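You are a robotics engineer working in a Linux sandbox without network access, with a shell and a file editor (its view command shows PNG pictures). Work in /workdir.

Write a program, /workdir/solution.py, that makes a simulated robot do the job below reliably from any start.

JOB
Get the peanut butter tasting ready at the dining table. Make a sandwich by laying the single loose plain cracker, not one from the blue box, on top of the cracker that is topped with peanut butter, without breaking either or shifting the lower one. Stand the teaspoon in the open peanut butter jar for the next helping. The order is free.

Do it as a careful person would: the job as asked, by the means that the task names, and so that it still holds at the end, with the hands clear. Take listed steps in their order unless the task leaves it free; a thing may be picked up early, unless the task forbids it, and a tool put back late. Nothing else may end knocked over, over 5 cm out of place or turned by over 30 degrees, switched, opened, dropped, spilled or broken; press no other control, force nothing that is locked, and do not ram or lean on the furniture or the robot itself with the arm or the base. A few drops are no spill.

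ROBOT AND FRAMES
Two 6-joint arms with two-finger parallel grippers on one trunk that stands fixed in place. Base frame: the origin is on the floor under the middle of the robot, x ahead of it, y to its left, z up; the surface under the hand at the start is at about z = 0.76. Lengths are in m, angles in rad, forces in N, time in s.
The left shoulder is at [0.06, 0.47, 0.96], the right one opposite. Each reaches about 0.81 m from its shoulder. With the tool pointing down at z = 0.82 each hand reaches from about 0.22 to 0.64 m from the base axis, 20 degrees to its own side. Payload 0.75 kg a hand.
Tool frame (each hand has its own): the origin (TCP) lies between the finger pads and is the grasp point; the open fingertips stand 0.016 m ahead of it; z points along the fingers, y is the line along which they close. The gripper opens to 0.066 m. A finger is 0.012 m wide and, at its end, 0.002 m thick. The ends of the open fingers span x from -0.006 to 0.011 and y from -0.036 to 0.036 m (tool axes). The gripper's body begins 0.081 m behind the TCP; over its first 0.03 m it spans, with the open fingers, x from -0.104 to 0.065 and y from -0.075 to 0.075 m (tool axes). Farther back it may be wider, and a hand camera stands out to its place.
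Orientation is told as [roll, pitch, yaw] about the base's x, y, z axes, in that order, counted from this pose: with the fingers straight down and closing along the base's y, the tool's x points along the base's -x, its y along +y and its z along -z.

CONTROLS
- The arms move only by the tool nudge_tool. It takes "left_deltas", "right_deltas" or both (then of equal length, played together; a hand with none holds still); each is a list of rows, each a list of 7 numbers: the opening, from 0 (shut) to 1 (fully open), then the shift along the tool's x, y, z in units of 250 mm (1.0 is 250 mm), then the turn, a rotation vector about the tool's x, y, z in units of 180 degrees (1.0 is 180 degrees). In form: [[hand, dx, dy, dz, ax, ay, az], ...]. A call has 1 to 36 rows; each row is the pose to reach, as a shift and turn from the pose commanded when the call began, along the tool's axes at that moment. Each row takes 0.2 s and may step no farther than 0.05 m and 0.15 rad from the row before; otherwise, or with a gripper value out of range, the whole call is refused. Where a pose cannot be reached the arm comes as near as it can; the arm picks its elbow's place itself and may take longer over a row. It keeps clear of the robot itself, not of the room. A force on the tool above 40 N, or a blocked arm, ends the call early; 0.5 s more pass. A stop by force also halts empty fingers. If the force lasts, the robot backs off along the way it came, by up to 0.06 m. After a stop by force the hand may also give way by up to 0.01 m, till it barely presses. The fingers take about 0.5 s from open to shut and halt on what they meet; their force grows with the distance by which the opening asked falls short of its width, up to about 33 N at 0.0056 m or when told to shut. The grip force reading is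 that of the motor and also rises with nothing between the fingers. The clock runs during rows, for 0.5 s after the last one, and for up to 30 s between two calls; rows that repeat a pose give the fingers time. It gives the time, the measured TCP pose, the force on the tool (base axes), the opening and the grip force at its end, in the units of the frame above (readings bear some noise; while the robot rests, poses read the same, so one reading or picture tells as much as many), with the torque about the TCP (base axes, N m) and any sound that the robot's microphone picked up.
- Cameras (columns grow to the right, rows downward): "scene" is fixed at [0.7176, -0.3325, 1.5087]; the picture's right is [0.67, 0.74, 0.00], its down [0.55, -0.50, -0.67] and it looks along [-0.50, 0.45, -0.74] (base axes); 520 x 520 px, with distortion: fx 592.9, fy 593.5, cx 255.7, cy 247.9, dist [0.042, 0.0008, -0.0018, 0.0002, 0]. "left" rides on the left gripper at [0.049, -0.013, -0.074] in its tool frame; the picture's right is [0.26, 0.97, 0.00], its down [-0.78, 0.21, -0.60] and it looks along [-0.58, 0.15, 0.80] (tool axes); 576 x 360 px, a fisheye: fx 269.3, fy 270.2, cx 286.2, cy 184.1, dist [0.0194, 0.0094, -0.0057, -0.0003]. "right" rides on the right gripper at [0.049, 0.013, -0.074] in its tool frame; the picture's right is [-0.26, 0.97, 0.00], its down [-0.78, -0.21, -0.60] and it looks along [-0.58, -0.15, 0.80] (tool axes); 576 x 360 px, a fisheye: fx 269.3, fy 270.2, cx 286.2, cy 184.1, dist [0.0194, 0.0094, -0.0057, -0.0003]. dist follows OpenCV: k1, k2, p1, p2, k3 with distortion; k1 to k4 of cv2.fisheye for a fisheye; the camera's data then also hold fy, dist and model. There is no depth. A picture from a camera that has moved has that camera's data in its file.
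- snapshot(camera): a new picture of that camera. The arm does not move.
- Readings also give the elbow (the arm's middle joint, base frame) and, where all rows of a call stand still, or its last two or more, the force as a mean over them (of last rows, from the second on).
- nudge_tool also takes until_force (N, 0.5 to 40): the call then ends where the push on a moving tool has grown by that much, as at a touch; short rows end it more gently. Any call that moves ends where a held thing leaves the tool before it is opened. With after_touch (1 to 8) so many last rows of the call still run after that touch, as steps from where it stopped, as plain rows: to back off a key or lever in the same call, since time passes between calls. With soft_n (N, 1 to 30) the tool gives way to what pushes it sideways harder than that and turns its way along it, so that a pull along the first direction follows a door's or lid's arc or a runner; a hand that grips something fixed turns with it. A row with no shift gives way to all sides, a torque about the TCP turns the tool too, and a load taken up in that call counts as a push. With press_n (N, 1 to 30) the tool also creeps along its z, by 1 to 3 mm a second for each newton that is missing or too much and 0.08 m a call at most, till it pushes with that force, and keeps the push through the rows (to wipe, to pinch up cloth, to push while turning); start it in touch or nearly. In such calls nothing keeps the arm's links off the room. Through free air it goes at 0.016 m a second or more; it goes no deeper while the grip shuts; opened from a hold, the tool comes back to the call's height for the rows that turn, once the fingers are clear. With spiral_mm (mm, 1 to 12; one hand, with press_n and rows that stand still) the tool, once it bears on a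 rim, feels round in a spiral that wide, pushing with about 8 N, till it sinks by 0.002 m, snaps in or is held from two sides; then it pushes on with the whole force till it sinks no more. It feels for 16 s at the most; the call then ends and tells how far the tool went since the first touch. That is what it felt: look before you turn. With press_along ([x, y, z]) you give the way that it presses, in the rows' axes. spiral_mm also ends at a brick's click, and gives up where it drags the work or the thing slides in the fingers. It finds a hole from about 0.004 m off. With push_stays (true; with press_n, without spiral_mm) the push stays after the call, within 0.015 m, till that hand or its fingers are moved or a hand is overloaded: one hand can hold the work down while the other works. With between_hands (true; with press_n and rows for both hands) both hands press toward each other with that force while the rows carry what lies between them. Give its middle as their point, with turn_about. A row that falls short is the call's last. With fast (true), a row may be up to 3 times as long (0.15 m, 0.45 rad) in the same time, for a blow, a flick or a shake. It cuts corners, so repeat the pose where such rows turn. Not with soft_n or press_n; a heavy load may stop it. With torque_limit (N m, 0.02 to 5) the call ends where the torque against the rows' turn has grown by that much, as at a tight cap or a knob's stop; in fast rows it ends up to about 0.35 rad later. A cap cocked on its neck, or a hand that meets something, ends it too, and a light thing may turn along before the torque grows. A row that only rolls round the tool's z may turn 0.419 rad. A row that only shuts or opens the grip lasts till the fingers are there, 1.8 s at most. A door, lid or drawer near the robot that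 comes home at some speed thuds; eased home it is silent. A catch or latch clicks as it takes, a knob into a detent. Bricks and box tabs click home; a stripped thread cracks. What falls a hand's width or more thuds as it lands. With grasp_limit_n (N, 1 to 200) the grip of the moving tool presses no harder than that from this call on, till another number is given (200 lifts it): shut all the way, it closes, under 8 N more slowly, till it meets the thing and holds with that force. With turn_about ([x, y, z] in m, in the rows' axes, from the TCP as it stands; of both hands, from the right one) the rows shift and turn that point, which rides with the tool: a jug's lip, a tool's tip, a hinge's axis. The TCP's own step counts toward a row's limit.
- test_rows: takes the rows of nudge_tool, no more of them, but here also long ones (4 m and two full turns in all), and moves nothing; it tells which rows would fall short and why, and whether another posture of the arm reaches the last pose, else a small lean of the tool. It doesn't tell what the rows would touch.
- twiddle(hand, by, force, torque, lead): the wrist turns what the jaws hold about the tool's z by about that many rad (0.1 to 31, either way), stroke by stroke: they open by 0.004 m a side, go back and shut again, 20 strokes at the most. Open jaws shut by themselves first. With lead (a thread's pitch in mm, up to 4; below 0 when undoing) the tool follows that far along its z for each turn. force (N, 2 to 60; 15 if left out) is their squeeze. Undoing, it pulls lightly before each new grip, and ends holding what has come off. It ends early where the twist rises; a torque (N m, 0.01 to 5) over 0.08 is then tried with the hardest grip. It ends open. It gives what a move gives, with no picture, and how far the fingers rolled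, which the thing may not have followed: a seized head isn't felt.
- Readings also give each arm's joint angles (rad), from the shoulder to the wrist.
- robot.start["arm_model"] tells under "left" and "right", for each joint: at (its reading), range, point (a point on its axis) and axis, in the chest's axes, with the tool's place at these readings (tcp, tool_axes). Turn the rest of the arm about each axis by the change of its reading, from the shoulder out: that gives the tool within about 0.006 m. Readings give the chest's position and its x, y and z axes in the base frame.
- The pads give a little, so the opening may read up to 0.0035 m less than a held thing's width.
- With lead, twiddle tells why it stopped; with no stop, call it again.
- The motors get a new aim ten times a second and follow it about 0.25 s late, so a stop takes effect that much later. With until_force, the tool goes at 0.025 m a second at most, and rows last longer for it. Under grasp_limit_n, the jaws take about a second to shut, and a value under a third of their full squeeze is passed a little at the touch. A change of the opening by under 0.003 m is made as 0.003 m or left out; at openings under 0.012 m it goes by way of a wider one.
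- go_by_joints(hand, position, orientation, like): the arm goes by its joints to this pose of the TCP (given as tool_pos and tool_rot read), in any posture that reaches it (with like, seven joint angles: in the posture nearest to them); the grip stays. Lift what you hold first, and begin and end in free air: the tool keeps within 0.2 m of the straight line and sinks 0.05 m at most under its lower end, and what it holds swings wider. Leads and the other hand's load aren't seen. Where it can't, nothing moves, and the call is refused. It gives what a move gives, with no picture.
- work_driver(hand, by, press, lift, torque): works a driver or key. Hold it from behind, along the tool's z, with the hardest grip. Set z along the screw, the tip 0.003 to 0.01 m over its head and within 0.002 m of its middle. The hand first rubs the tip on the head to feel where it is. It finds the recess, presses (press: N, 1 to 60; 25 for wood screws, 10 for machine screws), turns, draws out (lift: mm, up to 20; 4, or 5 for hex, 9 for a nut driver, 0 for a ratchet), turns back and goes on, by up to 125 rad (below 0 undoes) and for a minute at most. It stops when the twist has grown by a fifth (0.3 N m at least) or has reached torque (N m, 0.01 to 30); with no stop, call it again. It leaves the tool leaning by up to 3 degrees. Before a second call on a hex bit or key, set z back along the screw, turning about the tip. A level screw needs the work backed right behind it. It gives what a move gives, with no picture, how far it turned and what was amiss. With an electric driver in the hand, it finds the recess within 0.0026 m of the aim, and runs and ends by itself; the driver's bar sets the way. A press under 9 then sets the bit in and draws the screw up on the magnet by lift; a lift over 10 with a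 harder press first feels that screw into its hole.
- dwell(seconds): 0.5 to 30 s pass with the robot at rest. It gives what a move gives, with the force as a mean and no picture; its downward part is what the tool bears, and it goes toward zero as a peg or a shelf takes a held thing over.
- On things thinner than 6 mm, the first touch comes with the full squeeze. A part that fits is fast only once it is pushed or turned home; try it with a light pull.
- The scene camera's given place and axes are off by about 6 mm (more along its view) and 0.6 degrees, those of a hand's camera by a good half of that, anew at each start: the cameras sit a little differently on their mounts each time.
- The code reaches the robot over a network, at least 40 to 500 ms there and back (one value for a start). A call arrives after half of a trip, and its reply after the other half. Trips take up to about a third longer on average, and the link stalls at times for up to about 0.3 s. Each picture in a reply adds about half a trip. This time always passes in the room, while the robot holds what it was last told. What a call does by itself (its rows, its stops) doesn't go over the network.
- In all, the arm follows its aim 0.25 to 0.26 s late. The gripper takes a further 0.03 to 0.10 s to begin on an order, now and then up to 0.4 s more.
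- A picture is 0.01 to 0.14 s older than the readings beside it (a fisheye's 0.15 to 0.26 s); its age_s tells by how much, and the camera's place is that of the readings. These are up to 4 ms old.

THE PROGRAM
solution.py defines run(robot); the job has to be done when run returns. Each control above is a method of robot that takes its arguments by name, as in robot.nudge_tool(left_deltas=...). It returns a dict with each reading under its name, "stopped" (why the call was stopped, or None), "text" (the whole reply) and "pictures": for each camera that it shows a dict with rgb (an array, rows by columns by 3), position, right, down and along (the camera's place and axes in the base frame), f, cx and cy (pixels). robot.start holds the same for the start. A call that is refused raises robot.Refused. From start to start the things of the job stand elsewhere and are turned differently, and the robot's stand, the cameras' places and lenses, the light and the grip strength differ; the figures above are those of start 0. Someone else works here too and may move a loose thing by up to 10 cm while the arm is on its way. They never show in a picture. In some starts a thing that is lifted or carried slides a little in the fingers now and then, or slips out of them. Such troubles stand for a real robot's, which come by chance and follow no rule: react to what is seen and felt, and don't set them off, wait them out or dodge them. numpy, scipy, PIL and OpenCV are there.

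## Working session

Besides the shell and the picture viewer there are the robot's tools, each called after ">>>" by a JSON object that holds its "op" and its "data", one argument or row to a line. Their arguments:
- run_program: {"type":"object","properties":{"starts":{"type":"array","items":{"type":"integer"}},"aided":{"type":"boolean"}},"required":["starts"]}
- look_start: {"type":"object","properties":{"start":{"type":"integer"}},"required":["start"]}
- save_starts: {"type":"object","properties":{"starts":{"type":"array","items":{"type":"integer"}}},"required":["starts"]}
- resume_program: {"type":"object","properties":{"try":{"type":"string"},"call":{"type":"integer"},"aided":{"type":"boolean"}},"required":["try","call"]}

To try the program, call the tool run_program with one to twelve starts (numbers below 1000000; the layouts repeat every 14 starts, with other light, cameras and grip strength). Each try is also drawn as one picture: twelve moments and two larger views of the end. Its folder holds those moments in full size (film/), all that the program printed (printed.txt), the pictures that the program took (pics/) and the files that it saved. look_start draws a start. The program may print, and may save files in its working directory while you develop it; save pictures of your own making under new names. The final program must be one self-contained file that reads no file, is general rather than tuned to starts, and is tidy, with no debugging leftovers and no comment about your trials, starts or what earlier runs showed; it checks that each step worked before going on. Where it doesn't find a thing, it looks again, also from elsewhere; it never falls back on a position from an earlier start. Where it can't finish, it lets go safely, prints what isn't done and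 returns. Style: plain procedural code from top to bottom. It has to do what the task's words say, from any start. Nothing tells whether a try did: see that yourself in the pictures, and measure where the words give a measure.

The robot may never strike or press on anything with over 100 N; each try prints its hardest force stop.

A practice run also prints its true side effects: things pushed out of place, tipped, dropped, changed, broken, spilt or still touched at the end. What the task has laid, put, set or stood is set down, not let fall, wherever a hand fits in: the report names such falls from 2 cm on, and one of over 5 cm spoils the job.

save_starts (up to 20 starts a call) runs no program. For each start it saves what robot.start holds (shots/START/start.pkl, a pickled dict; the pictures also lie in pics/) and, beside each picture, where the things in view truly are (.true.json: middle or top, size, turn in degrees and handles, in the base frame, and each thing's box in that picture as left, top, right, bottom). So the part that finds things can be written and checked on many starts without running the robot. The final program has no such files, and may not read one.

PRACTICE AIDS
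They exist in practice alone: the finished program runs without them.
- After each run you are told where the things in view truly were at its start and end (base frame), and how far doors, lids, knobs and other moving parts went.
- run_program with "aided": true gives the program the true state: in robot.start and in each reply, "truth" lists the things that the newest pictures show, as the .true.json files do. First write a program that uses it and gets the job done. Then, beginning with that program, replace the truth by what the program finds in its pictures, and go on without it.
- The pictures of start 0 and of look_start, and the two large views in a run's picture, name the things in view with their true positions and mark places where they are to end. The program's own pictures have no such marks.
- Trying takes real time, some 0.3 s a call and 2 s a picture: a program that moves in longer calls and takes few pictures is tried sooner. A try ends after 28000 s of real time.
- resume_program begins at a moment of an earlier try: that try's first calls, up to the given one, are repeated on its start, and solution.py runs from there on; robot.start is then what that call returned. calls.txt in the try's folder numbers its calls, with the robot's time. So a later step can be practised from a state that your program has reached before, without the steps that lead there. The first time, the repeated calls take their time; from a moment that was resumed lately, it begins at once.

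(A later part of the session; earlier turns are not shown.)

View /tmp/a.png

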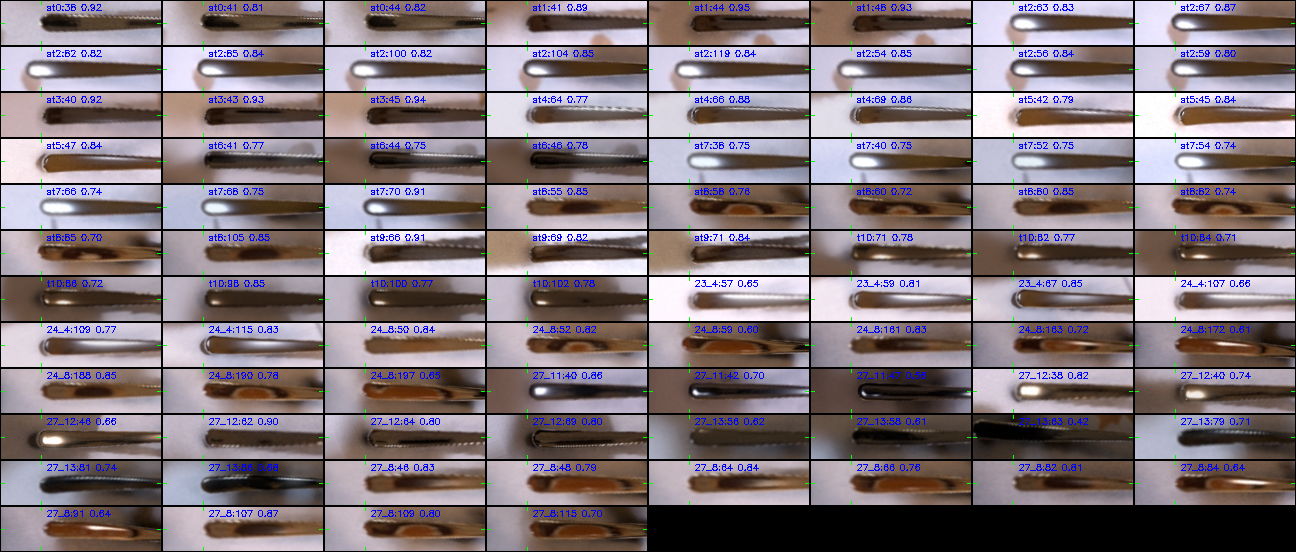

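```bash
cd /workdir/dev; wc -l p*.py devwrap.py; cat /tmp/v2.py; cat p0_head.py
```

```text
  130 p0_head.py
  163 p1_map.py
  203 p2_arm.py
  255 p3_plan.py
  327 p4_find.py
  446 p5_job.py
    9 pics.py
   49 devwrap.py
 1582 total
def handle_edges(cam, poses, u):
    """How sharply both edges of the handle show at these places along it."""
    half = np.interp(u, (-0.06, 0.005), (0.0042, 0.002))
    v = np.concatenate([-half - 0.0015, -half + 0.001, half - 0.001, half + 0.0015])
    blue, seen = probe(cam, cam["blue"], poses, np.tile(u, 4), v, np.tile(spoon_height(u), 4))
    left, left_in, right_in, right = np.split(blue, 4, axis=1)
    edges = np.tanh(1.5 * np.abs([left - left_in, right - right_in]))
    return np.sqrt(edges[0] * edges[1]) * ramp(np.minimum(left, right), -2.2, -1.4), seen[:, :len(u)]

def fit_handle(cam, spoon):
    slides = [(u, v, turn) for u in np.arange(-0.021, 0.022, 0.003) for v in np.arange(-0.012, 0.0121, 0.001) for turn in (-0.06, -0.03, 0, 0.03, 0.06)]
    seeds = spoon + np.array(slides) @ rotv(spoon[2] * UP).T
    def likeness(poses):
        parts = [handle_edges(cam, poses, u + step * np.arange(6)) for u, step in ((-0.067, 0.0015), (-0.057, 0.004), (-0.032, 0.008))]
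        beyond, seen = handle_edges(cam, poses, -0.071 - 0.002 * np.arange(6))
        return all_parts(parts, 0.5) - 0.5 * (beyond * seen).mean(1) - 2 * np.linalg.norm(poses[:, :2] - spoon[:2], axis=1)
    return climb(likeness, seeds, (0.001, 0.001, 0.015))
import cv2
import numpy as np
from scipy.optimize import least_squares, minimize
from scipy.spatial.distance import cdist
from scipy.spatial.transform import Rotation

TABLE = 0.76
UP = np.array([0.0, 0.0, 1.0])
HANDS = ("left", "right")
OTHER = dict(left="right", right="left")
JOINTS = [0, 1, 3, 4, 5, 6]              # the six moving joints among the seven readings
FULL_OPEN = 0.066
TIP = np.array([0.0037, 0.0, 0.016])     # middle of the fingertips in the tool frame
WRIST = np.array([0.0, 0.0, -0.2])       # where the three wrist axes meet, in the tool frame

S = {}                                   # the robot, its last reply, the map, the arms, the things


# ---------------------------------------------------------------- geometry

def rotv(w):
    return cv2.Rodrigues(np.asarray(w, float))[0]


def vrot(R):
    v = np.array([R[2, 1] - R[1, 2], R[0, 2] - R[2, 0], R[1, 0] - R[0, 1]]) / 2
    sine, cosine = np.linalg.norm(v), (np.trace(R) - 1) / 2
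    if cosine < -0.9:
        return Rotation.from_matrix(R).as_rotvec()
    return v * np.arctan2(sine, cosine) / max(sine, 1e-12)


def cross(a, b):
    return a[..., [1, 2, 0]] * b[..., [2, 0, 1]] - a[..., [2, 0, 1]] * b[..., [1, 2, 0]]


def wrap(angle, period=2 * np.pi):
    return (angle + period / 2) % period - period / 2


def apart(a, b):
    """The distance between two places, seen from above."""
    return np.hypot(a[0] - b[0], a[1] - b[1])


def tidy_rotation(M):
    return Rotation.from_matrix(M).as_matrix()


def heading(yaw):
    return np.array([np.cos(yaw), np.sin(yaw), 0.0])


def tool_axes(yaw, lean=0.0):
    """Fingers down with the camera looking toward yaw; lean swings the fingers that way."""
    return rotv(yaw * UP) @ rotv([0, -lean, 0]) @ np.diag([-1.0, 1.0, -1.0])


def camera_of(picture):
    p = np.array(picture["position"], float)
    R = tidy_rotation(np.array([picture["right"], picture["down"], picture["along"]]).T)
    return dict(p=p, R=R, given=(p, R), rgb=picture["rgb"].astype(np.float32),
                f=np.array([picture["f"], picture["fy"]]), c=np.array([picture["cx"], picture["cy"]]),
                dist=np.array(picture["dist"]), fisheye=picture["model"] == "fisheye")


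def shifted(cam, x):
    return dict(cam, p=cam["p"] + x[:3], R=rotv(x[3:]) @ cam["R"])


def project(cam, points):
    X = (np.asarray(points, float) - cam["p"]) @ cam["R"]
    k = cam["dist"]
    if cam["fisheye"]:
        r = np.hypot(X[..., 0], X[..., 1]) + 1e-12
        t = np.arctan2(r, X[..., 2])
        t2 = np.minimum(t, 1.4) ** 2
        xy = X[..., :2] * (t * (1 + t2 * (k[0] + t2 * (k[1] + t2 * (k[2] + t2 * k[3])))) / r)[..., None]
    else:
        z = np.maximum(X[..., 2], 1e-3)
        x, y = X[..., 0] / z, X[..., 1] / z
        r2 = np.minimum(x * x + y * y, 2.0)
        g = 1 + r2 * (k[0] + r2 * (k[1] + r2 * k[4]))
        xy = np.stack([x * g + 2 * k[2] * x * y + k[3] * (r2 + 2 * x * x),
                       y * g + 2 * k[3] * x * y + k[2] * (r2 + 2 * y * y)], -1)
    return xy * cam["f"] + cam["c"]


def in_picture(cam, uv):
    rows, cols = cam["rgb"].shape[:2]
    inside = (uv[..., 0] > 1) & (uv[..., 0] < cols - 2) & (uv[..., 1] > 1) & (uv[..., 1] < rows - 2)
    if cam["fisheye"]:
        inside &= np.linalg.norm((uv - cam["c"]) / cam["f"], axis=-1) < 1.08
    return inside


def rays_to(cam, points):
    d = points - cam["p"]
    return d / np.linalg.norm(d, axis=1, keepdims=True) @ cam["R"]


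def top_view(cam, win, z, image=None):
    """The picture as seen from straight above on the level z: rows along x, columns along y."""
    x0, y0, nx, ny, res = win
    X, Y = np.meshgrid(x0 + res * np.arange(nx), y0 + res * np.arange(ny), indexing="ij")
    uv = project(cam, np.stack([X, Y, np.full_like(X, z)], -1)).astype(np.float32)
    image = cam["rgb"] if image is None else image
    view = cv2.remap(image, uv[..., 0], uv[..., 1], cv2.INTER_LINEAR, borderMode=cv2.BORDER_REPLICATE)
    return view, in_picture(cam, uv)


def sample(image, uv):
    flat = uv.reshape(-1, uv.shape[-2], 2).astype(np.float32)
    parts = [cv2.remap(image, flat[i:i + 30000], None, cv2.INTER_LINEAR, borderMode=cv2.BORDER_REPLICATE)
             for i in range(0, len(flat), 30000)]
    return np.concatenate(parts).reshape(uv.shape[:-1] + image.shape[2:])


def blur(image, sigma):
    return cv2.GaussianBlur(image, (0, 0), sigma)


def disc(radius):
    return cv2.getStructuringElement(cv2.MORPH_ELLIPSE, (2 * radius + 1, 2 * radius + 1))


def ramp(value, low, high):
    return np.clip((value - low) / (high - low), 0, 1)
```

```bash
cd /workdir/dev; cat p4_find.py
```

```text
# ---------------------------------------------------------------- finding things in pictures
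# A pose is x, y and yaw. A likeness rates many poses at once, from 0 to 1, by probing the picture
# at points on the thing and just beside it.

AREA = (0.16, 0.68, -0.48, 0.36)         # the part of the table within the arms' reach
HOLES = 0.0088 * np.array([(i, j) for i in range(-2, 3) for j in range(-2, 3) if (i + j) % 2 == 0])
DOLLOP = 0.001 * np.array([23, 21, 17, 17, 20, 22, 23, 23, 22, 21, 19, 17, 17, 17, 23, 25])   # its radius all round


def probe(cam, image, poses, u, v, height):
    """The image at points given in each pose's own axes, and whether the picture shows them."""
    x, y, yaw = poses[:, :3].T[..., None].astype(np.float32)
    u, v, height = (np.asarray(a, np.float32) for a in (u, v, height))
    points = np.broadcast_arrays(x + u * np.cos(yaw) - v * np.sin(yaw), y + u * np.sin(yaw) + v * np.cos(yaw), TABLE + height)
    uv = project(cam, np.stack(points, -1))
    return sample(image, uv), in_picture(cam, uv)


def all_parts(parts, unseen):
    """Geometric mean over the parts, each a pair of values and of where these are seen."""
    means = [np.where(seen, values, unseen).mean(1) for values, seen in parts]
    return np.prod(np.clip(means, 0.02, 1), axis=0) ** (1 / len(parts))


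def spoon_height(u):
    return np.interp(u, (-0.07, 0.005, 0.025, 0.07), (0.002, 0.012, 0.011, 0.008))


def handle_contrast(cam, poses, u):
    """How much the handle, dark or glinting, stands out from the cloth on both of its sides."""
    half = np.interp(u, (-0.05, 0.005), (0.004, 0.002))
    v = np.concatenate([-0.65 * half, 0 * half, 0.65 * half, -half - 0.003, half + 0.003])
    grey, seen = probe(cam, cam["grey"], poses, np.tile(u, 5), v, np.tile(spoon_height(u), 5))
    *across, left, right = np.split(grey, 5, axis=1)
    dark = np.minimum(left, right) - np.array(across)
    glint = np.array(across) - np.maximum(left, right)
    stands_out = np.maximum(dark, np.minimum(2 * glint, dark.max(0)))
    return np.tanh(1.1 * (stands_out.mean(0) + dark.max(0))) * ramp(np.minimum(left, right), -1.5, -0.9), seen[:, :len(u)]


def spoon_likeness(cam, poses, unseen=0.1):
    turn = np.radians([35, 60, 85, 110, 135, -35, -60, -85, -110, -135, 0, 12, -12])
    edges = []
    for grow in (-0.003, 0.003):
        u = np.r_[0.046 + (0.024 + grow) * np.cos(turn), -SPOON_HALF - 1.3 * grow]
        edges.append(probe(cam, cam["grey"], poses, u, np.r_[(0.0145 + grow) * np.sin(turn), 0], spoon_height(u)))
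    rim, seen = np.tanh(1.6 * (edges[1][0] - edges[0][0])), edges[1][1]
    parts = [(rim[:, k], seen[:, k]) for k in (slice(0, 5), slice(5, 10), slice(10, 14), slice(13, 14))]
    parts[3] = (0.15 + 0.85 * parts[3][0], parts[3][1])
    parts += [handle_contrast(cam, poses, np.arange(4) * 0.007 + u) for u in (-0.063, -0.035, -0.007)]
    return all_parts(parts, unseen)


def spoon_seeds(cam, places):
    """Poses whose handle lies along a dark line through one of the places."""
    turn = np.arange(8) * np.pi / 4
    grey, seen = probe(cam, cam["grey"], places, np.r_[0, 0.008 * np.cos(turn)], np.r_[0, 0.008 * np.sin(turn)], 0.006)
    places = places[seen[:, 0] & (np.minimum(grey[:, 1:5], grey[:, 5:]).max(1) - grey[:, 0] > 0.15)]
    poses = (places[:, None] + np.outer(np.radians(np.arange(0, 360, 6)), UP)).reshape(-1, 3)
    poses[:, :2] += 0.035 * np.c_[np.cos(poses[:, 2]), np.sin(poses[:, 2])]
    if len(poses) > 4000:
        poses = poses[np.argsort(-handle_contrast(cam, poses, np.array([-0.058, -0.046, -0.022, -0.01]))[0].mean(1))[:4000]]
    return poses


def jar_likeness(cam, poses, unseen=0.1):
    to_camera = cam["p"][:2] - poses[:, :2]
    poses = np.c_[poses[:, :2], np.arctan2(to_camera[:, 1], to_camera[:, 0])]
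    side = np.arccos(np.minimum(JAR_RADIUS / np.linalg.norm(to_camera, axis=1, keepdims=True), 1))
    spread, levels = np.linspace(-0.8, 0.8, 6), np.linspace(0.008, 0.07, 6)

    def ring(image, turn, radius, height):
        return probe(cam, image, poses, radius * np.cos(turn), radius * np.sin(turn), height)

    def edge(turn, inner, outer):
        outside, seen = ring(cam["blue"], turn, *outer)
        return np.tanh(1.8 * (outside - ring(cam["blue"], turn, *inner)[0])), seen

    parts = [edge(s * side + 0 * levels, (0.032, levels), (0.039, levels)) for s in (-1, 1)]
    parts.append(edge(np.pi + (np.pi - side) * spread, (0.026, 0.074), (0.036, 0.092)))
    foot, seen = edge(side * spread, (0.034, 0.005), (0.038, 0.0))
    parts.append((0.25 + 0.75 * foot, seen))
    warm, seen = ring(cam["warm"], np.arange(9) * 2.4, 0.008 * np.sqrt(np.arange(9)), 0.073)
    parts += [(ramp(warm, 0.3, 0.65), seen)] * 2
    (inside, seen), (glass, _) = (ring(cam["warm"], side * spread, radius, 0.093) for radius in (0.028, 0.0335))
    parts += [(0.1 + 0.9 * np.tanh(4 * (inside - glass)), seen)] * 2
    (above, seen), (band, _) = (ring(cam["grey"], side * spread, 0.0355, height) for height in (0.068, 0.059))
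    parts.append((0.3 + 0.7 * np.tanh(4 * (above - band)), seen))
    warm, seen = ring(cam["warm"], side * np.tile(spread[::2] + 0.15, 2), 0.034, np.repeat([0.015, 0.04], 3))
    return all_parts(parts + [(ramp(warm, 0.0, 0.3), seen)], unseen)


def topped_likeness(cam, poses, unseen=0.1):
    turn = np.arange(16) * np.pi / 8
    (inside, _), (outside, seen) = (probe(cam, cam["blue"], poses, r * np.cos(turn), r * np.sin(turn), 0.005)
                                    for r in (DOLLOP - 0.0025, DOLLOP + 0.0025))
    outline = np.tanh(2 * (outside - inside))
    parts = [(outline * np.roll(np.abs(outline), 1, axis=1), seen)] * 2
    warm, seen = probe(cam, cam["warm"], poses, 0.65 * DOLLOP * np.cos(turn), 0.65 * DOLLOP * np.sin(turn), 0.009)
    parts.append((ramp(warm, 0.25, 0.5), seen))
    u, v = np.array([(i, j) for i in (-1, 1) for j in (-1, 1)]).T
    (hole, _), (corner, seen) = (probe(cam, cam["grey"], poses, u * r, v * r, 0.004) for r in (0.0176, 0.022))
    parts += [(ramp(corner, -0.6, -0.3), seen), (0.15 + 0.85 * np.tanh(12 * (corner - hole)), seen)]
    along = np.tile([-0.021, 0.021], 4)
    u, v = np.repeat([1, -1, 0, 0], 2), np.repeat([0, 0, 1, -1], 2)
    (crust, _), (cloth, seen) = (probe(cam, cam["warm"], poses, u * r + abs(v) * along, v * r + abs(u) * along, 0.003)
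                                 for r in (0.024, 0.03))
    return all_parts(parts + [(0.15 + 0.85 * np.tanh(12 * (crust - cloth)), seen)], unseen)


def dark_spots(cam, area, res):
    """A top view of the area and 0.03 m round it, in which a cracker's holes stand out."""
    x0, x1, y0, y1 = np.array(area) + [-0.03, 0.03, -0.03, 0.03]
    view, seen = top_view(cam, (x0, y0, int((x1 - x0) / res), int((y1 - y0) / res), res), TABLE + THICK)
    grey = np.log(view[..., 1:].mean(2) + 30)
    spots = (blur(grey, 0.003 / res) - blur(grey, 0.001 / res)) * seen
    return spots / np.sqrt(blur(spots * spots, 0.005 / res) + 0.004 ** 2), np.array([x0, y0])


def match_holes(cam, area, res, yaws):
    """The pose in the area at which the plain cracker's holes fit best, and how well."""
    spots, (x0, y0) = dark_spots(cam, area, res)
    n = int(0.03 / res)
    X, Y = np.mgrid[-n:n + 1, -n:n + 1] * res
    best = (np.zeros(3), 0.0)
    for yaw in yaws:
        U, V = X * np.cos(yaw) + Y * np.sin(yaw), Y * np.cos(yaw) - X * np.sin(yaw)
        face = (np.maximum(np.abs(U), np.abs(V)) < 0.0225).astype(np.float32)
        holes = sum(np.exp(-((U - u) ** 2 + (V - v) ** 2) / (2 * 0.0017 ** 2)) for u, v in HOLES)
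        holes = ((holes - holes[face > 0].mean()) * face).astype(np.float32)
        power = np.maximum(cv2.matchTemplate(spots * spots, face, cv2.TM_CCORR), 0) + 0.05 * face.sum()
        fit = cv2.matchTemplate(spots, holes / np.linalg.norm(holes), cv2.TM_CCORR) / np.sqrt(power)
        i, j = np.unravel_index(np.argmax(fit), fit.shape)
        if fit[i, j] > best[1]:
            best = (np.array([x0 + (i + n) * res, y0 + (j + n) * res, yaw]), float(fit[i, j]))
    return best


def area_around(near, reach):
    if near is None:
        return AREA
    return near[0] - reach, near[0] + reach, near[1] - reach, near[1] + reach


def table_places(near, reach, step):
    x0, x1, y0, y1 = area_around(near, reach)
    return np.stack(np.meshgrid(np.arange(x0, x1, step), np.arange(y0, y1, step), [0.0]), -1).reshape(-1, 3)


def climb(likeness, poses, step):
    """The best pose near the best of these, found in ever finer steps, and its likeness."""
    moves = np.array(list(np.ndindex(3, 3, 3))) - 1.0
    for scale, keep in ((1, 60), (1, 30), (0.5, 10), (0.25, 3), (0.12, 1)):
        poses = poses[np.argsort(-likeness(poses))[:keep]]
        poses = np.unique((poses[:, None] + scale * np.array(step) * moves).reshape(-1, 3).round(6), axis=0)
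    scores = likeness(poses)
    return poses[np.argmax(scores)], scores.max()


def with_colours(cam):
    """The picture with its brightness, its blue and its warmth against the cloth, all as logarithms."""
    logs = np.log(blur(cam["rgb"], 0.6) + 8)
    view, seen = probe(cam, logs, table_places(None, 0, 0.01), [0], [0], 0)
    view = view[seen] if seen.any() else view[:, 0]
    cloth = np.median(view[view[:, 2] >= np.percentile(view[:, 2], 70)], axis=0)
    red, green, blue = np.moveaxis(logs - cloth, 2, 0)
    return dict(cam, grey=np.maximum(red, green), blue=blue.copy(), warm=np.minimum(red - blue, 2.5 * (green - blue)))


def together(likeness, cams):
    """A likeness over several pictures: the best of them, raised by what the others add."""
    return lambda poses: np.sum([likeness(cam, poses) ** 4 for cam in cams], axis=0) ** 0.25


def find_spoon(cams, near=None, reach=0.0):
    places = table_places(near, reach, 0.003)
    seeds = np.concatenate([spoon_seeds(cam, places[places[:, 1] > S["edge"]]) for cam in cams] + [np.zeros((1, 3))])
    return climb(together(spoon_likeness, cams), seeds, (0.002, 0.002, 0.04))


def fit_handle(cam, spoon):
    """The spoon's pose near this one in a close-up, which may show no more than the handle."""
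    slides = [(u, v, turn) for u in np.arange(-0.03, 0.031, 0.002) for v in np.arange(-0.008, 0.0081, 0.002) for turn in (-0.05, 0, 0.05)]
    seeds = spoon + np.array(slides) @ rotv(spoon[2] * UP).T

    def likeness(poses):
        return spoon_likeness(cam, poses, 0.6) - 0.06 * ramp(np.linalg.norm(poses[:, :2] - spoon[:2], axis=1), 0.002, 0.008)

    return climb(likeness, seeds, (0.001, 0.001, 0.02))


def find_jar(cams, near=None, reach=0.0):
    return climb(together(jar_likeness, cams), table_places(near, reach, 0.005), (0.002, 0.002, 0))


def dollop_seeds(cam, places):
    """Poses at the places where something warm lies in a paler ring."""
    turn = np.arange(8) * np.pi / 4
    (warm, seen), (core, _), (ring, _) = (probe(cam, cam[image], places, r * np.cos(turn), r * np.sin(turn), 0.006)
                                          for image, r in (("warm", 0.013), ("blue", 0.013), ("blue", 0.026)))
    blob = seen.all(1) * ramp(warm, 0.25, 0.5).mean(1) ** 2 * np.tanh(2 * (ring - core)).mean(1)
    return (places[np.argsort(-blob)[:150], None] + np.outer(np.radians(np.arange(0, 360, 10)), UP)).reshape(-1, 3)


def find_topped(cams, near=None, reach=0.0):
    seeds = np.concatenate([dollop_seeds(cam, table_places(near, reach, 0.0025)) for cam in cams])
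    return climb(together(topped_likeness, cams), seeds, (0.0012, 0.0012, 0.06))


def find_plain(cams, near=None, reach=0.0):
    fits = [(*match_holes(cam, area_around(near, reach), 0.001, np.radians(np.arange(0, 90, 6))), cam) for cam in cams]
    pose, _, cam = max(fits, key=lambda fit: fit[1])
    pose, score = match_holes(cam, area_around(pose, 0.003), 0.0004, pose[2] + np.radians(np.arange(-4, 5)))
    return np.r_[pose, 0, 0, 0], score


def cracker_frame(pose):
    """The middle of the underside and the axes of a cracker. Its pose goes on with its height and its tilt."""
    return np.r_[pose[:2], TABLE + pose[3]], rotv(np.r_[pose[4:], 0.0]) @ rotv(pose[2] * UP)


def over_cracker(cam, pose):
    """The camera, carried along with a cracker from this pose to the pose 0."""
    middle, axes = cracker_frame(pose)
    return dict(cam, p=(cam["p"] - middle) @ axes + TABLE * UP, R=axes.T @ cam["R"])


def shows_cracker(cam, pose):
    return match_holes(over_cracker(cam, pose), area_around((0, 0), 0.004), 0.0005, (-0.05, 0.0, 0.05))[1]


def fit_cracker(cam, pose):
    """The full pose near this one that fits the holes in a close-up, and how well."""
    res, window = 0.0004, np.argwhere(disc(9)) - 9
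    for _ in range(3):
        flat = over_cracker(cam, pose)
        spots, corner = dark_spots(flat, np.zeros(4), res)
        cells = np.rint((HOLES - corner) / res).astype(int)[:, None] + window
        cells = cells[np.arange(len(HOLES)), np.argmax(spots[cells[..., 0], cells[..., 1]], axis=1)]
        rays = rays_to(flat, np.c_[corner + res * cells, np.full(len(HOLES), TABLE + THICK)])

        def misses(trial):
            moved = over_cracker(cam, trial)
            places = landing(dict(moved, p=moved["p"] - THICK * UP), rays)[0]
            return np.r_[(places - HOLES).ravel(), 0.0005 * (trial - pose)[4:]]

        pose = least_squares(misses, pose, loss="cauchy", f_scale=0.0007, x_scale=[1, 1, 40, 1, 40, 40]).x
    return pose, shows_cracker(cam, pose)


def find_tilted(cam, near, reach, heights=(0.005, 0.016)):
    """The full pose of the plain cracker in a close-up, though it may lie on something or lean on it."""
    tilts = [(0.0, 0.0)] + [slope * heading(way)[:2] for slope, ways in ((0.27, 6), (0.54, 12)) for way in np.arange(ways) * 2 * np.pi / ways]
    fits = []
    for guess in (np.r_[near[:2], 0.0, height, tilt] for height in heights for tilt in tilts):
        (u, v, yaw), score = match_holes(over_cracker(cam, guess), area_around((0, 0), reach), 0.0012, np.radians(np.arange(0, 90, 9)))
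        middle, axes = cracker_frame(guess)
        middle = middle + axes @ [u, v, 0]
        fits.append((score, np.r_[middle[:2], yaw, middle[2] - TABLE, guess[4:]]))
    return max((fit_cracker(cam, pose) for _, pose in sorted(fits, key=lambda fit: -fit[0])[:3]), key=lambda fit: fit[1])


# The spoon mirrors whatever is round it. In the air it is found by how it changes the picture of a camera at rest.
# Its cross-sections: place along it, height over its middle, half width and half thickness.

SECTIONS = 0.001 * np.array([(-28, 1.5, 3, 1), (-20, 2.5, 3, 1), (-12, 3.5, 2.5, 1), (-4, 5, 2, 1), (4, 6, 2, 1),
                             (12, 5.5, 2, 1), (29, 1, 10, 3), (35, 0, 13, 4), (41, 0, 14, 4), (47, 0, 14, 4),
                             (53, 0, 14, 4), (59, 0, 12, 3), (65, 0, 9, 2)])


def with_change(cam, before, jar):
    """The picture with how it differs from an earlier one. A resting arm creeps, so the two are lined up at the jar."""
    old, new = (np.log(blur(c["rgb"], 0.6) + 25) for c in (before, cam))
    centre = project(cam, np.r_[jar[:2], TABLE + JAR_HEIGHT]).tolist()
    patches = [cv2.getRectSubPix(image.mean(2), (128, 128), centre) for image in (old, new)]
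    creep = np.array(cv2.phaseCorrelate(*patches, cv2.createHanningWindow((128, 128), cv2.CV_32F))[0])
    if np.abs(creep).max() < 8:
        old = cv2.warpAffine(old, np.c_[np.eye(2), creep], old.shape[1::-1], borderMode=cv2.BORDER_REPLICATE)
    return dict(cam, change=new - old)


def sideways(cam, points, along):
    aside = cross(along, points - cam["p"])
    return aside / np.linalg.norm(aside, axis=-1, keepdims=True)


def stands_out(cam, points, aside, half):
    """How much more the picture has changed at these points than on both sides of them."""
    left, *across, right = (sample(cam["change"], project(cam, points + way * aside))
                            for way in (-half - 0.003, -0.6 * half, 0, 0.6 * half, half + 0.003))
    differs = np.minimum(*(np.linalg.norm(np.array(across) - side, axis=-1) for side in (left, right)))
    return np.tanh(3 * np.maximum(differs - np.linalg.norm(left - right, axis=-1), 0)).mean(0)


def shows_spoon(cam, middle, axes):
    aside = sideways(cam, middle, axes[:, 0])
    half = np.linalg.norm(SECTIONS[:, 2:] * (aside @ axes[:, 1:]), axis=1, keepdims=True)
    shifts = 0.0015 * np.array([(i, 3 * j) for i in range(-4, 5) for j in (-1, 0, 1)])
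    points = middle + SECTIONS[:, :2] @ axes[:, ::2].T + (shifts @ [aside, axes[:, 0]])[:, None]
    return np.max(stands_out(cam, points, aside, half).mean(1) * (1 - np.sum(shifts ** 2, 1) / 0.015 ** 2))


def find_pivot(cams, p, R, held):
    """The angle by which the spoon has swung in the tool at this pose, and how well the pictures show it there."""
    for cam in cams:
        gripper = project(cam, p + np.r_[FINGER, FINGER * [1, -1, 1], BODY] @ R.T)
        cv2.fillConvexPoly(cam["change"], cv2.convexHull(gripper.astype(np.int32)), (0, 0, 0))
    angles = np.radians(np.arange(-14, 51, 2))
    scores = np.array([[shows_spoon(cam, *pivoted(p + R @ held[0], R @ held[1], angle)) for cam in cams] for angle in angles])
    best = np.argmax(np.sum(scores ** 2, axis=1) * (1 - 0.2 * np.abs(angles)))
    dbg("pivot", round(np.degrees(angles[best])), scores[best] * 100, np.degrees(angles[scores.argmax(0)]), scores.max(0) * 100)
    return angles[best], np.linalg.norm(scores[best])


def handle_over_jar(cams, jar):
    """How well the pictures show a handle that sticks out of the jar, leaning on its rim."""
    way, radius, slant = np.array([(way, radius, slant) for way in np.radians(np.arange(0, 360, 5))
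                                   for radius in (0.02, 0.0235, 0.027, 0.0305) for slant in (0.15, 0.3, 0.45)]).T[..., None]
    heights = np.linspace(0.104, 0.132, 8)
    out = radius + slant * (heights - JAR_HEIGHT)
    points = np.stack([jar[0] + out * np.cos(way), jar[1] + out * np.sin(way), TABLE + heights + 0 * out], -1)
    along = points[:, -1:] - points[:, :1]
    each = np.array([stands_out(cam, points, sideways(cam, points, along), 0.0035).mean(1) for cam in cams])
    dbg("handle in jar", each[:, np.argmax(each.sum(0))] * 100, each.max(1) * 100)
    return each.sum(0).max()
```

```bash
cd /workdir/dev; cat p5_job.py
```

```text
# ---------------------------------------------------------------- looking round and moving about

FINDERS = dict(topped=(find_topped, 0.64), jar=(find_jar, 0.55), plain=(find_plain, 0.55), spoon=(find_spoon, 0.55))
LOOKOUTS = [(0.24, 0.33, 1.08), (0.33, 0.22, 1.08), (0.38, 0.32, 1.1), (0.27, 0.16, 1.02)]


def view(*names):
    return [with_colours(look(name)) for name in names]


def sight(name, cams, reach=None):
    """Find a thing, within reach of its last place or anywhere, and note where it is.
    Gives how far it has moved; None if these pictures do not show it."""
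    find, least = FINDERS[name]
    last = S["things"].get(name)
    pose, score = find(cams, last, reach) if reach else find(cams)
    if last is not None and apart(pose, last) > 0.01:
        same, same_score = find(cams, last, 0.04 if name == "spoon" else 0.008)
        pose, score = (same, same_score) if same_score > score - 0.1 else (pose, score - 0.08)
    dbg("sight", name, len(cams), np.r_[pose[:2] * 1000, np.degrees(pose[2])], round(score, 2), terr(name, pose))
    moved = np.inf if last is None else apart(pose, last)
    if score >= least:
        S["things"][name] = pose
    elif score < least - 0.12 or moved > 0.004:
        return None
    if name == "topped" and not S["cracker tries"]:
        S["edge"] = pose[1] - 0.17
    return moved


def note_shapes():
    for hand in HANDS:
        S[hand]["shape"] = arm_shape(hand, joints(hand), FULL_OPEN)


def travel(hand, q, load=NOTHING, speed=0.2):
    """Take a clear way to this posture."""
    width = max(opening(hand), S[hand]["opening"] * FULL_OPEN)
    path = None if q is None else route(hand, joints(hand), q, width, load)
    if path is None: dbg("   NO ROUTE", hand, q)
    arrived = path is not None and follow(hand, path, speed)
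    note_shapes()
    return arrived


def slide(hand, p, R, speed=0.06, free=True):
    """Go straight to this pose."""
    path = line(hand, p, R)
    if path is None: dbg("   NO LINE", hand, p)
    return path is not None and follow(hand, path, speed, free)


def lift(hand, rise):
    p, R = true_pose(hand)
    return any(slide(hand, p + rise * UP - back * R[:, 2], R) for back in (0, rise))


def go_to_lookout(hand, number=0, target=(0.42, -0.04)):
    """Take the hand out of the way, with its camera on the target."""
    x, y, z = LOOKOUTS[number]
    p = np.array([x, y if hand == "left" else max(-y, S["edge"] + 0.06), z])
    away = np.array(target[:2]) - p[:2]
    best = np.arctan2(np.linalg.norm(away) + 0.08, z + 0.06 - TABLE) - 0.4
    for lean in (best, best / 2, 0.0):
        q = solve(hand, p, tool_axes(np.arctan2(away[1], away[0]), lean))
        if q is not None and (np.abs(q - joints(hand)).max() < 0.05 or travel(hand, q)):
            return True
    return False


def ease(hand, share):
    """Take the push off the fingertips, but leave them where they are."""
    q = joints(hand)
    rising = np.linalg.lstsq(forward(S[hand], q)[2], np.r_[UP, 0, 0, 0], rcond=None)[0]
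    play(hand, [q + S[hand]["sag"] + share * np.sign(rising) * (np.abs(rising) > 0.2) * FRICTION] * 2)


def touch_down(hand, p, R):
    """Lower the fingertips onto the table, which they should touch at this pose."""
    if not (slide(hand, p + 0.007 * UP, R, 0.03) and settle(hand, p + 0.007 * UP, R, 0.0025, 2) < 0.005):
        return False
    for depth in np.arange(0.001, 0.012, 0.0025):
        before = true_pose(hand)[0][2] - p[2]
        if not slide(hand, p - depth * UP, R, 0.03, free=False):
            return False
        height = true_pose(hand)[0][2] - p[2]
        dbg("   down", depth, (true_pose(hand)[0] - p) * 1000, S["reply"][hand + "_contact_force"])
        if before - height < 0.001 and height + depth > 0.002:
            ease(hand, 0.4)
            return height < 0.01
    return False


def put_back(hand, p, R):
    """Set what the hand holds down again where it took it."""
    if travel(hand, solve(hand, p + 0.035 * UP, R)):
        slide(hand, p + 0.001 * UP, R, 0.03, free=False)


def let_go(hand):
    """Rise from the table and open the fingers."""
    if true_pose(hand)[0][2] < TABLE + 0.055:
        if S[hand]["opening"] == 0:
            set_grip(hand, opening(hand) + 0.013)
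        lift(hand, 0.04)
    if S[hand]["opening"] < 1:
        set_grip(hand, FULL_OPEN, grasp_limit_n=200)


# ---------------------------------------------------------------- the sandwich

DOLLOP_TOP = np.array([0.0, 0.0025, 0.0])    # the middle of its flat top in the lower cracker's axes
LET_GO_AT = DOLLOP_HEIGHT + 0.006
LEVEL, ASKEW = 0.27, 0.6                     # tilts of the upper cracker: fine as it is, still on top


def holds_cracker(hand):
    return 0.046 < opening(hand) < 0.058


def lies_on_top(tilt=ASKEW):
    plain, topped = S["things"].get("plain"), S["things"].get("topped")
    return (plain is not None and topped is not None and apart(plain, topped) < 0.016
            and plain[3] > 0.009 and np.linalg.norm(plain[4:]) < tilt)


def sandwich_wanted():
    return S["cracker tries"] < 14 and not lies_on_top(LEVEL if S["lays"] < 3 else ASKEW)


def sight_plain(hand, near, reach=0.04):
    """Note the plain cracker's full pose from a close-up. Gives how far it is from near; None if it is not seen."""
    pose, score = find_tilted(look(hand), near, reach)
    dbg("close", np.r_[pose[:2] * 1000, np.degrees(pose[2]), pose[3] * 1000, np.degrees(pose[4:])], round(score, 2), terr("plain", pose))
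    if score < 0.55:
        return None
    if pose[3] < 0.006 and np.linalg.norm(pose[4:]) < 0.12 or pose[3] < 0.003:
        pose[3:] = 0
    S["things"]["plain"] = pose
    return apart(pose, near)


def take_cracker(hand, yaw, lean):
    """Pinch the plain cracker by two edges and lift it a little."""
    def pose(rise):
        return cracker_grip_pose(S["things"]["plain"], yaw, lean, rise)

    def still_there(within):
        before = S["things"]["plain"]
        moved = sight_plain(hand, before)
        return moved is not None and moved < within and np.linalg.norm(S["things"]["plain"][4:] - before[4:]) < 0.15

    if not any(travel(hand, solve(hand, *pose(rise))) for rise in (0.06, 0.03)):
        return False
    if not (still_there(0.012) and slide(hand, *pose(0.02)) and still_there(0.008)):
        return False
    flat = S["things"]["plain"][3] == 0
    if flat and not touch_down(hand, *pose(0.0)):
        return False
    if not flat and not (slide(hand, *pose(0.0), 0.02) and settle(hand, *pose(0.0), 0.0015) < 0.003):
        return False
    if not still_there(0.005):
        return False
    for force in (5, 7):
        if set_grip(hand, 0.0, rows=2, grasp_limit_n=force) < 0.056:
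            break
    dbg("grip", opening(hand), S["reply"][hand + "_grip_force"], (true_pose(hand)[0] - pose(0)[0]) * 1000)
    if not holds_cracker(hand):
        return False
    if flat:
        learn_touch(hand, pinch_point(lean))
    return slide(hand, pose(0.0)[0] + CARRY_AT * UP, pose(0.0)[1], 0.04) and holds_cracker(hand)


def held_cracker(hand, held):
    """The held cracker's middle and axes in the tool frame, corrected by a picture."""
    cam = look(hand)
    p, R = true_pose(hand)
    pose, score = find_tilted(cam, p + R @ held[0], 0.015, [(p + R @ held[0])[2] - TABLE])
    middle, axes = cracker_frame(pose)
    expected = R @ held[1]
    quarters = [axes @ rotv(k * np.pi / 2 * UP) for k in range(4)]
    axes = max(quarters, key=lambda turned: np.trace(turned.T @ expected))
    dbg("held", (R.T @ (middle - p) - held[0]) * 1000, np.degrees(vrot(R.T @ axes @ held[1].T)), round(score, 2), inhand(hand, "plain"))
    return (R.T @ (middle - p), R.T @ axes) if score > 0.55 else held


def lay_cracker(hand, lean):
    """Carry the held cracker over the topped one and let it go just above the peanut butter."""
    held = (pinch_point(lean), tool_axes(0, lean).T)
    load = cracker_load(lean)

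    def pose(height):
        topped = S["things"]["topped"]
        R = rotv(square_to(topped, yaw) * UP) @ held[1].T
        return np.r_[topped[:2], TABLE + height] + rotv(topped[2] * UP) @ DOLLOP_TOP - R @ held[0], R

    tried = []
    for _ in range(5):
        stops = [stop for stop in stops_before_laying(hand, lean) if not any(np.allclose(stop[2], q, atol=0.05) for q in tried)]
        if not stops or not holds_cracker(hand):
            return False
        _, yaw, q = stops[0]
        tried.append(q)
        dbg("STOP", [round(float(s[0]), 2) for s in stops[:5]], round(np.degrees(yaw)))
        if not travel(hand, q, load, 0.12):
            continue
        moved = sight("topped", view(hand, "scene"), 0.13)
        if moved is None or moved > 0.012 or not travel(hand, solve(hand, *pose(CARRY_AT)), load, 0.08):
            continue
        held = held_cracker(hand, held)
        if not holds_cracker(hand):
            return False
        if slide(hand, *pose(CARRY_AT - 0.004), 0.04) and slide(hand, *pose(LET_GO_AT), 0.02) and settle(hand, *pose(LET_GO_AT)) < 0.005:
            set_grip(hand, FULL_OPEN)
            return True
        lift(hand, 0.012)
    return False


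def make_sandwich():
    """Take and lay the plain cracker, again if need be, as long as the hand's camera keeps it in sight."""
    while sandwich_wanted():
        S["cracker tries"] += 1
        plan = plan_cracker()
        dbg("PLAN cracker", plan and (plan[0], np.degrees(plan[1:])))
        if plan is None:
            return
        hand, yaw, lean = plan
        S["tried"].append((hand, lean))
        if take_cracker(hand, yaw, lean):
            plain = S["things"].pop("plain")
            if lay_cracker(hand, lean):
                S["lays"] += 1
            elif holds_cracker(hand):
                put_back(hand, *cracker_grip_pose(plain, yaw, lean, 0.004 * (plain[3] > 0)))
        let_go(hand)
        note_shapes()
        p, R = true_pose(hand)
        if sight_plain(hand, p + R @ pinch_point(lean), 0.06) is None:
            return
        tr("plain cracker", "topped cracker")
        if S["things"]["plain"][3] == 0 and apart(S["things"]["plain"], S["things"]["topped"]) < CRACKER:
            return


def plain_covers_topped():
    """Look from close by whether the plain cracker lies on the topped one or against it."""
    topped = np.r_[S["things"]["topped"], DOLLOP_HEIGHT + 0.025, 0, 0]
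    grips = [(cost, hand, postures[1]) for hand in HANDS for cost, _, _, postures in cracker_grips(hand, topped, [0, 0.3], ())]
    hand = next((hand for _, hand, q in sorted(grips, key=lambda grip: grip[0])[:4] if travel(hand, q)), None)
    moved = hand and sight_plain(hand, topped, 0.05)
    return moved is not None and moved < 0.05


# ---------------------------------------------------------------- the spoon

def holds_spoon(hand):
    return 0.002 < opening(hand) < 0.014


def take_spoon(hand, lean, side):
    """Pinch the spoon's handle near its end and lift it a little."""
    def pose(back):
        return spoon_grip_pose(S["things"]["spoon"], lean, side, back)

    def still_there():
        before = S["things"]["spoon"]
        seen, score = fit_handle(view(hand)[0], before)
        dbg("handle", np.r_[(seen - before)[:2] * 1000, np.degrees(seen[2] - before[2])], round(score, 2), terr("spoon", seen))
        if score > 0.38 and apart(seen, before) < 0.016:
            S["things"]["spoon"] = seen
        return S["things"]["spoon"] is seen

    S[hand]["opening"] = SPOON_OPEN / FULL_OPEN
    if not (travel(hand, solve(hand, *pose(0.07))) and still_there() and slide(hand, *pose(0.03)) and still_there()):
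        return False
    if not (touch_down(hand, *pose(0.0)) and still_there()):
        return False
    set_grip(hand, 0.0, rows=3, grasp_limit_n=200)
    dbg("grip", opening(hand), S["reply"][hand + "_grip_force"], (true_pose(hand)[0] - pose(0)[0]) * 1000)
    if not holds_spoon(hand):
        return False
    learn_touch(hand, pinch_point(lean))
    return lift(hand, 0.04) and holds_spoon(hand)


def changes(hand, before):
    """New pictures of the scene camera and the other hand's, with what has changed since those before."""
    return [with_change(cam, old, S["things"]["jar"]) for cam, old in zip(view("scene", OTHER[hand]), before)]


def dip_spoon(hand, held, before):
    """Turn the held spoon bowl down over the jar, lower it to the bottom and let it go."""
    def pose(height):
        return dip_pose(held, yaw, slant, height)

    def lower(height, speed):
        return slide(hand, *pose(height), speed, free=False) and true_pose(hand)[0][2] < pose(height)[0][2] + 0.008

    def swing(cams, least):
        angle, score = find_pivot(cams, *true_pose(hand), held)
        return angle if score > least else None

    failed = []
    for _ in range(7):
        load = spoon_load(held)
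        dips = sorted(spoon_dips(hand, held), key=lambda dip: dip[0] + 0.1 * np.abs(dip[3][0] - joints(hand)).max()
                      + sum(0.3 * (abs(wrap(dip[1] - other)) < 0.4) for other in failed))
        dip = next((dip for dip in dips if route(hand, joints(hand), dip[3][0], opening(hand), load)), None)
        if dip is None or not holds_spoon(hand):
            return False
        _, yaw, slant, postures = dip
        failed.append(yaw)
        dbg("DIP", np.degrees([yaw, slant]))
        if not travel(hand, postures[0], load, 0.15):
            continue
        look(hand)
        cams = changes(hand, before)
        moved, angle = sight("jar", cams, 0.13), swing(cams, 0.35)
        dbg("inhand", inhand(hand, "spoon"))
        if moved is None or angle is None and len(failed) < 3:
            continue
        held = pivoted(*held, angle or 0.0)
        if moved > 0.012 or abs(angle or 0.0) > 0.15:
            failed.pop()
            continue
        if not (slide(hand, *pose(JAR_HEIGHT + 0.02)) and settle(hand, *pose(JAR_HEIGHT + 0.02), 0.003) < 0.008):
            continue
        if lower(JAR_HEIGHT - 0.012, 0.04) and holds_spoon(hand):
            if lower(0.03, 0.05):
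                lower(0.007, 0.03)
            if (swing(changes(hand, before), 0.55) or 0.0) < 0.4:
                dbg("inhand", inhand(hand, "spoon")); tr("teaspoon", "peanut butter jar")
                ease(hand, 0.0)
                set_grip(hand, 0.025)
                p, R = true_pose(hand)
                return slide(hand, p - 0.06 * R[:, 2] + 0.01 * UP, R)
        slide(hand, *pose(HOVER_AT))
    return False


def stand_spoon():
    S["spoon tries"] += 1
    plan = plan_spoon()
    dbg("PLAN spoon", plan and (plan[0], round(np.degrees(plan[1])), plan[2]))
    if plan is None:
        return
    hand, lean, side = plan
    S["tried"].append(plan)
    go_to_lookout(OTHER[hand], 0, S["things"]["jar"])
    before = view("scene", OTHER[hand])
    if not take_spoon(hand, lean, side):
        let_go(hand)
        return
    spoon = S["things"].pop("spoon")
    if not dip_spoon(hand, spoon_in_hand(lean, side), before):
        if holds_spoon(hand):
            put_back(hand, *spoon_grip_pose(spoon, lean, side))
        let_go(hand)
    S["things"]["stood"] = S["things"]["jar"]
    go_to_lookout(hand)
    cams = changes(hand, before)
    sight("jar", cams, 0.13)
    if handle_over_jar(cams, S["things"]["jar"]) < 0.3:
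        del S["things"]["stood"]


# ---------------------------------------------------------------- the job

def set_up(robot):
    """Take the hands to their lookouts and map the table. Gives the pictures from there."""
    S.clear()
    S.update({"robot": robot, "reply": robot.start, "things": {}, "edge": AREA[2],
              "tried": [], "cracker tries": 0, "spoon tries": 0, "lays": 0})
    for hand in HANDS:
        S[hand] = new_arm(hand, robot.start)
    note_shapes()
    S["scene"] = camera_of(robot.start["pictures"]["scene"])
    S["marks"] = add_marks([], S["scene"])
    first = [hand_camera(hand, robot.start["pictures"][hand]) for hand in HANDS]
    sight("topped", [with_colours(S["scene"])])
    for hand in HANDS:
        go_to_lookout(hand)
    pictures = {name: robot.snapshot(camera=name)["pictures"][name] for name in ("scene", *HANDS)}
    cams = [camera_of(pictures["scene"])] + [hand_camera(hand, pictures[hand]) for hand in HANDS] + first
    cams, S["marks"] = make_map([cam for cam in cams if cam.get("located", True)])
    S["scene"] = cams[0]
    for hand in HANDS:
        S[hand]["doubt"] = S[hand]["doubt"] + FIRST_DOUBT / 9
    return [with_colours(cam) for cam in [S["scene"]] + [hand_camera(hand, pictures[hand]) for hand in HANDS]]


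def found_crackers(cams):
    """Whether both crackers are found, side by side or one on the other."""
    if lies_on_top():
        dbg("sandwich seen", [round(shows_cracker(cam, S["things"]["plain"]), 2) for cam in cams])
        if max(shows_cracker(cam, S["things"]["plain"]) for cam in cams) > 0.55 or plain_covers_topped():
            return True
    if sight("topped", cams, 0.13 if S["cracker tries"] else None) is not None and sight("plain", cams) is not None:
        return True
    return S["cracker tries"] > 0 and plain_covers_topped()


def found_spoon(cams):
    """Whether jar and spoon are found, the spoon on the table or standing in the jar."""
    if "stood" in S["things"] and find_spoon(cams)[1] < 0.62:
        return True
    S["things"].pop("stood", None)
    return sight("jar", cams, 0.13 if S["spoon tries"] else None) is not None and sight("spoon", cams) is not None


def survey(cams=None):
    """Look from one pair of lookouts after the other. Gives whether the crackers, and jar and spoon, are found."""
    crackers = spoon = False
    for number in range(len(LOOKOUTS)):
        if number or cams is None:
            for hand in HANDS:
                go_to_lookout(hand, number)
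            cams = view("scene", *HANDS)
        spoon = spoon or found_spoon(cams)
        crackers = crackers or found_crackers(cams)
        if crackers and spoon:
            break
    for hand in HANDS:
        go_to_lookout(hand)
    return crackers, spoon


def run(robot):
    crackers, spoon = survey(set_up(robot))
    while True:
        if crackers and sandwich_wanted():
            make_sandwich()
        elif spoon and S["spoon tries"] < 8 and "stood" not in S["things"]:
            stand_spoon()
        else:
            break
        crackers, spoon = survey()
    tr("plain cracker", "topped cracker", "teaspoon", "peanut butter jar")
    if not (crackers and lies_on_top()):
        print("Not done: the plain cracker is not seen lying on the topped one.")
    if not (spoon and "stood" in S["things"]):
        print("Not done: the teaspoon is not seen standing in the jar.")
```

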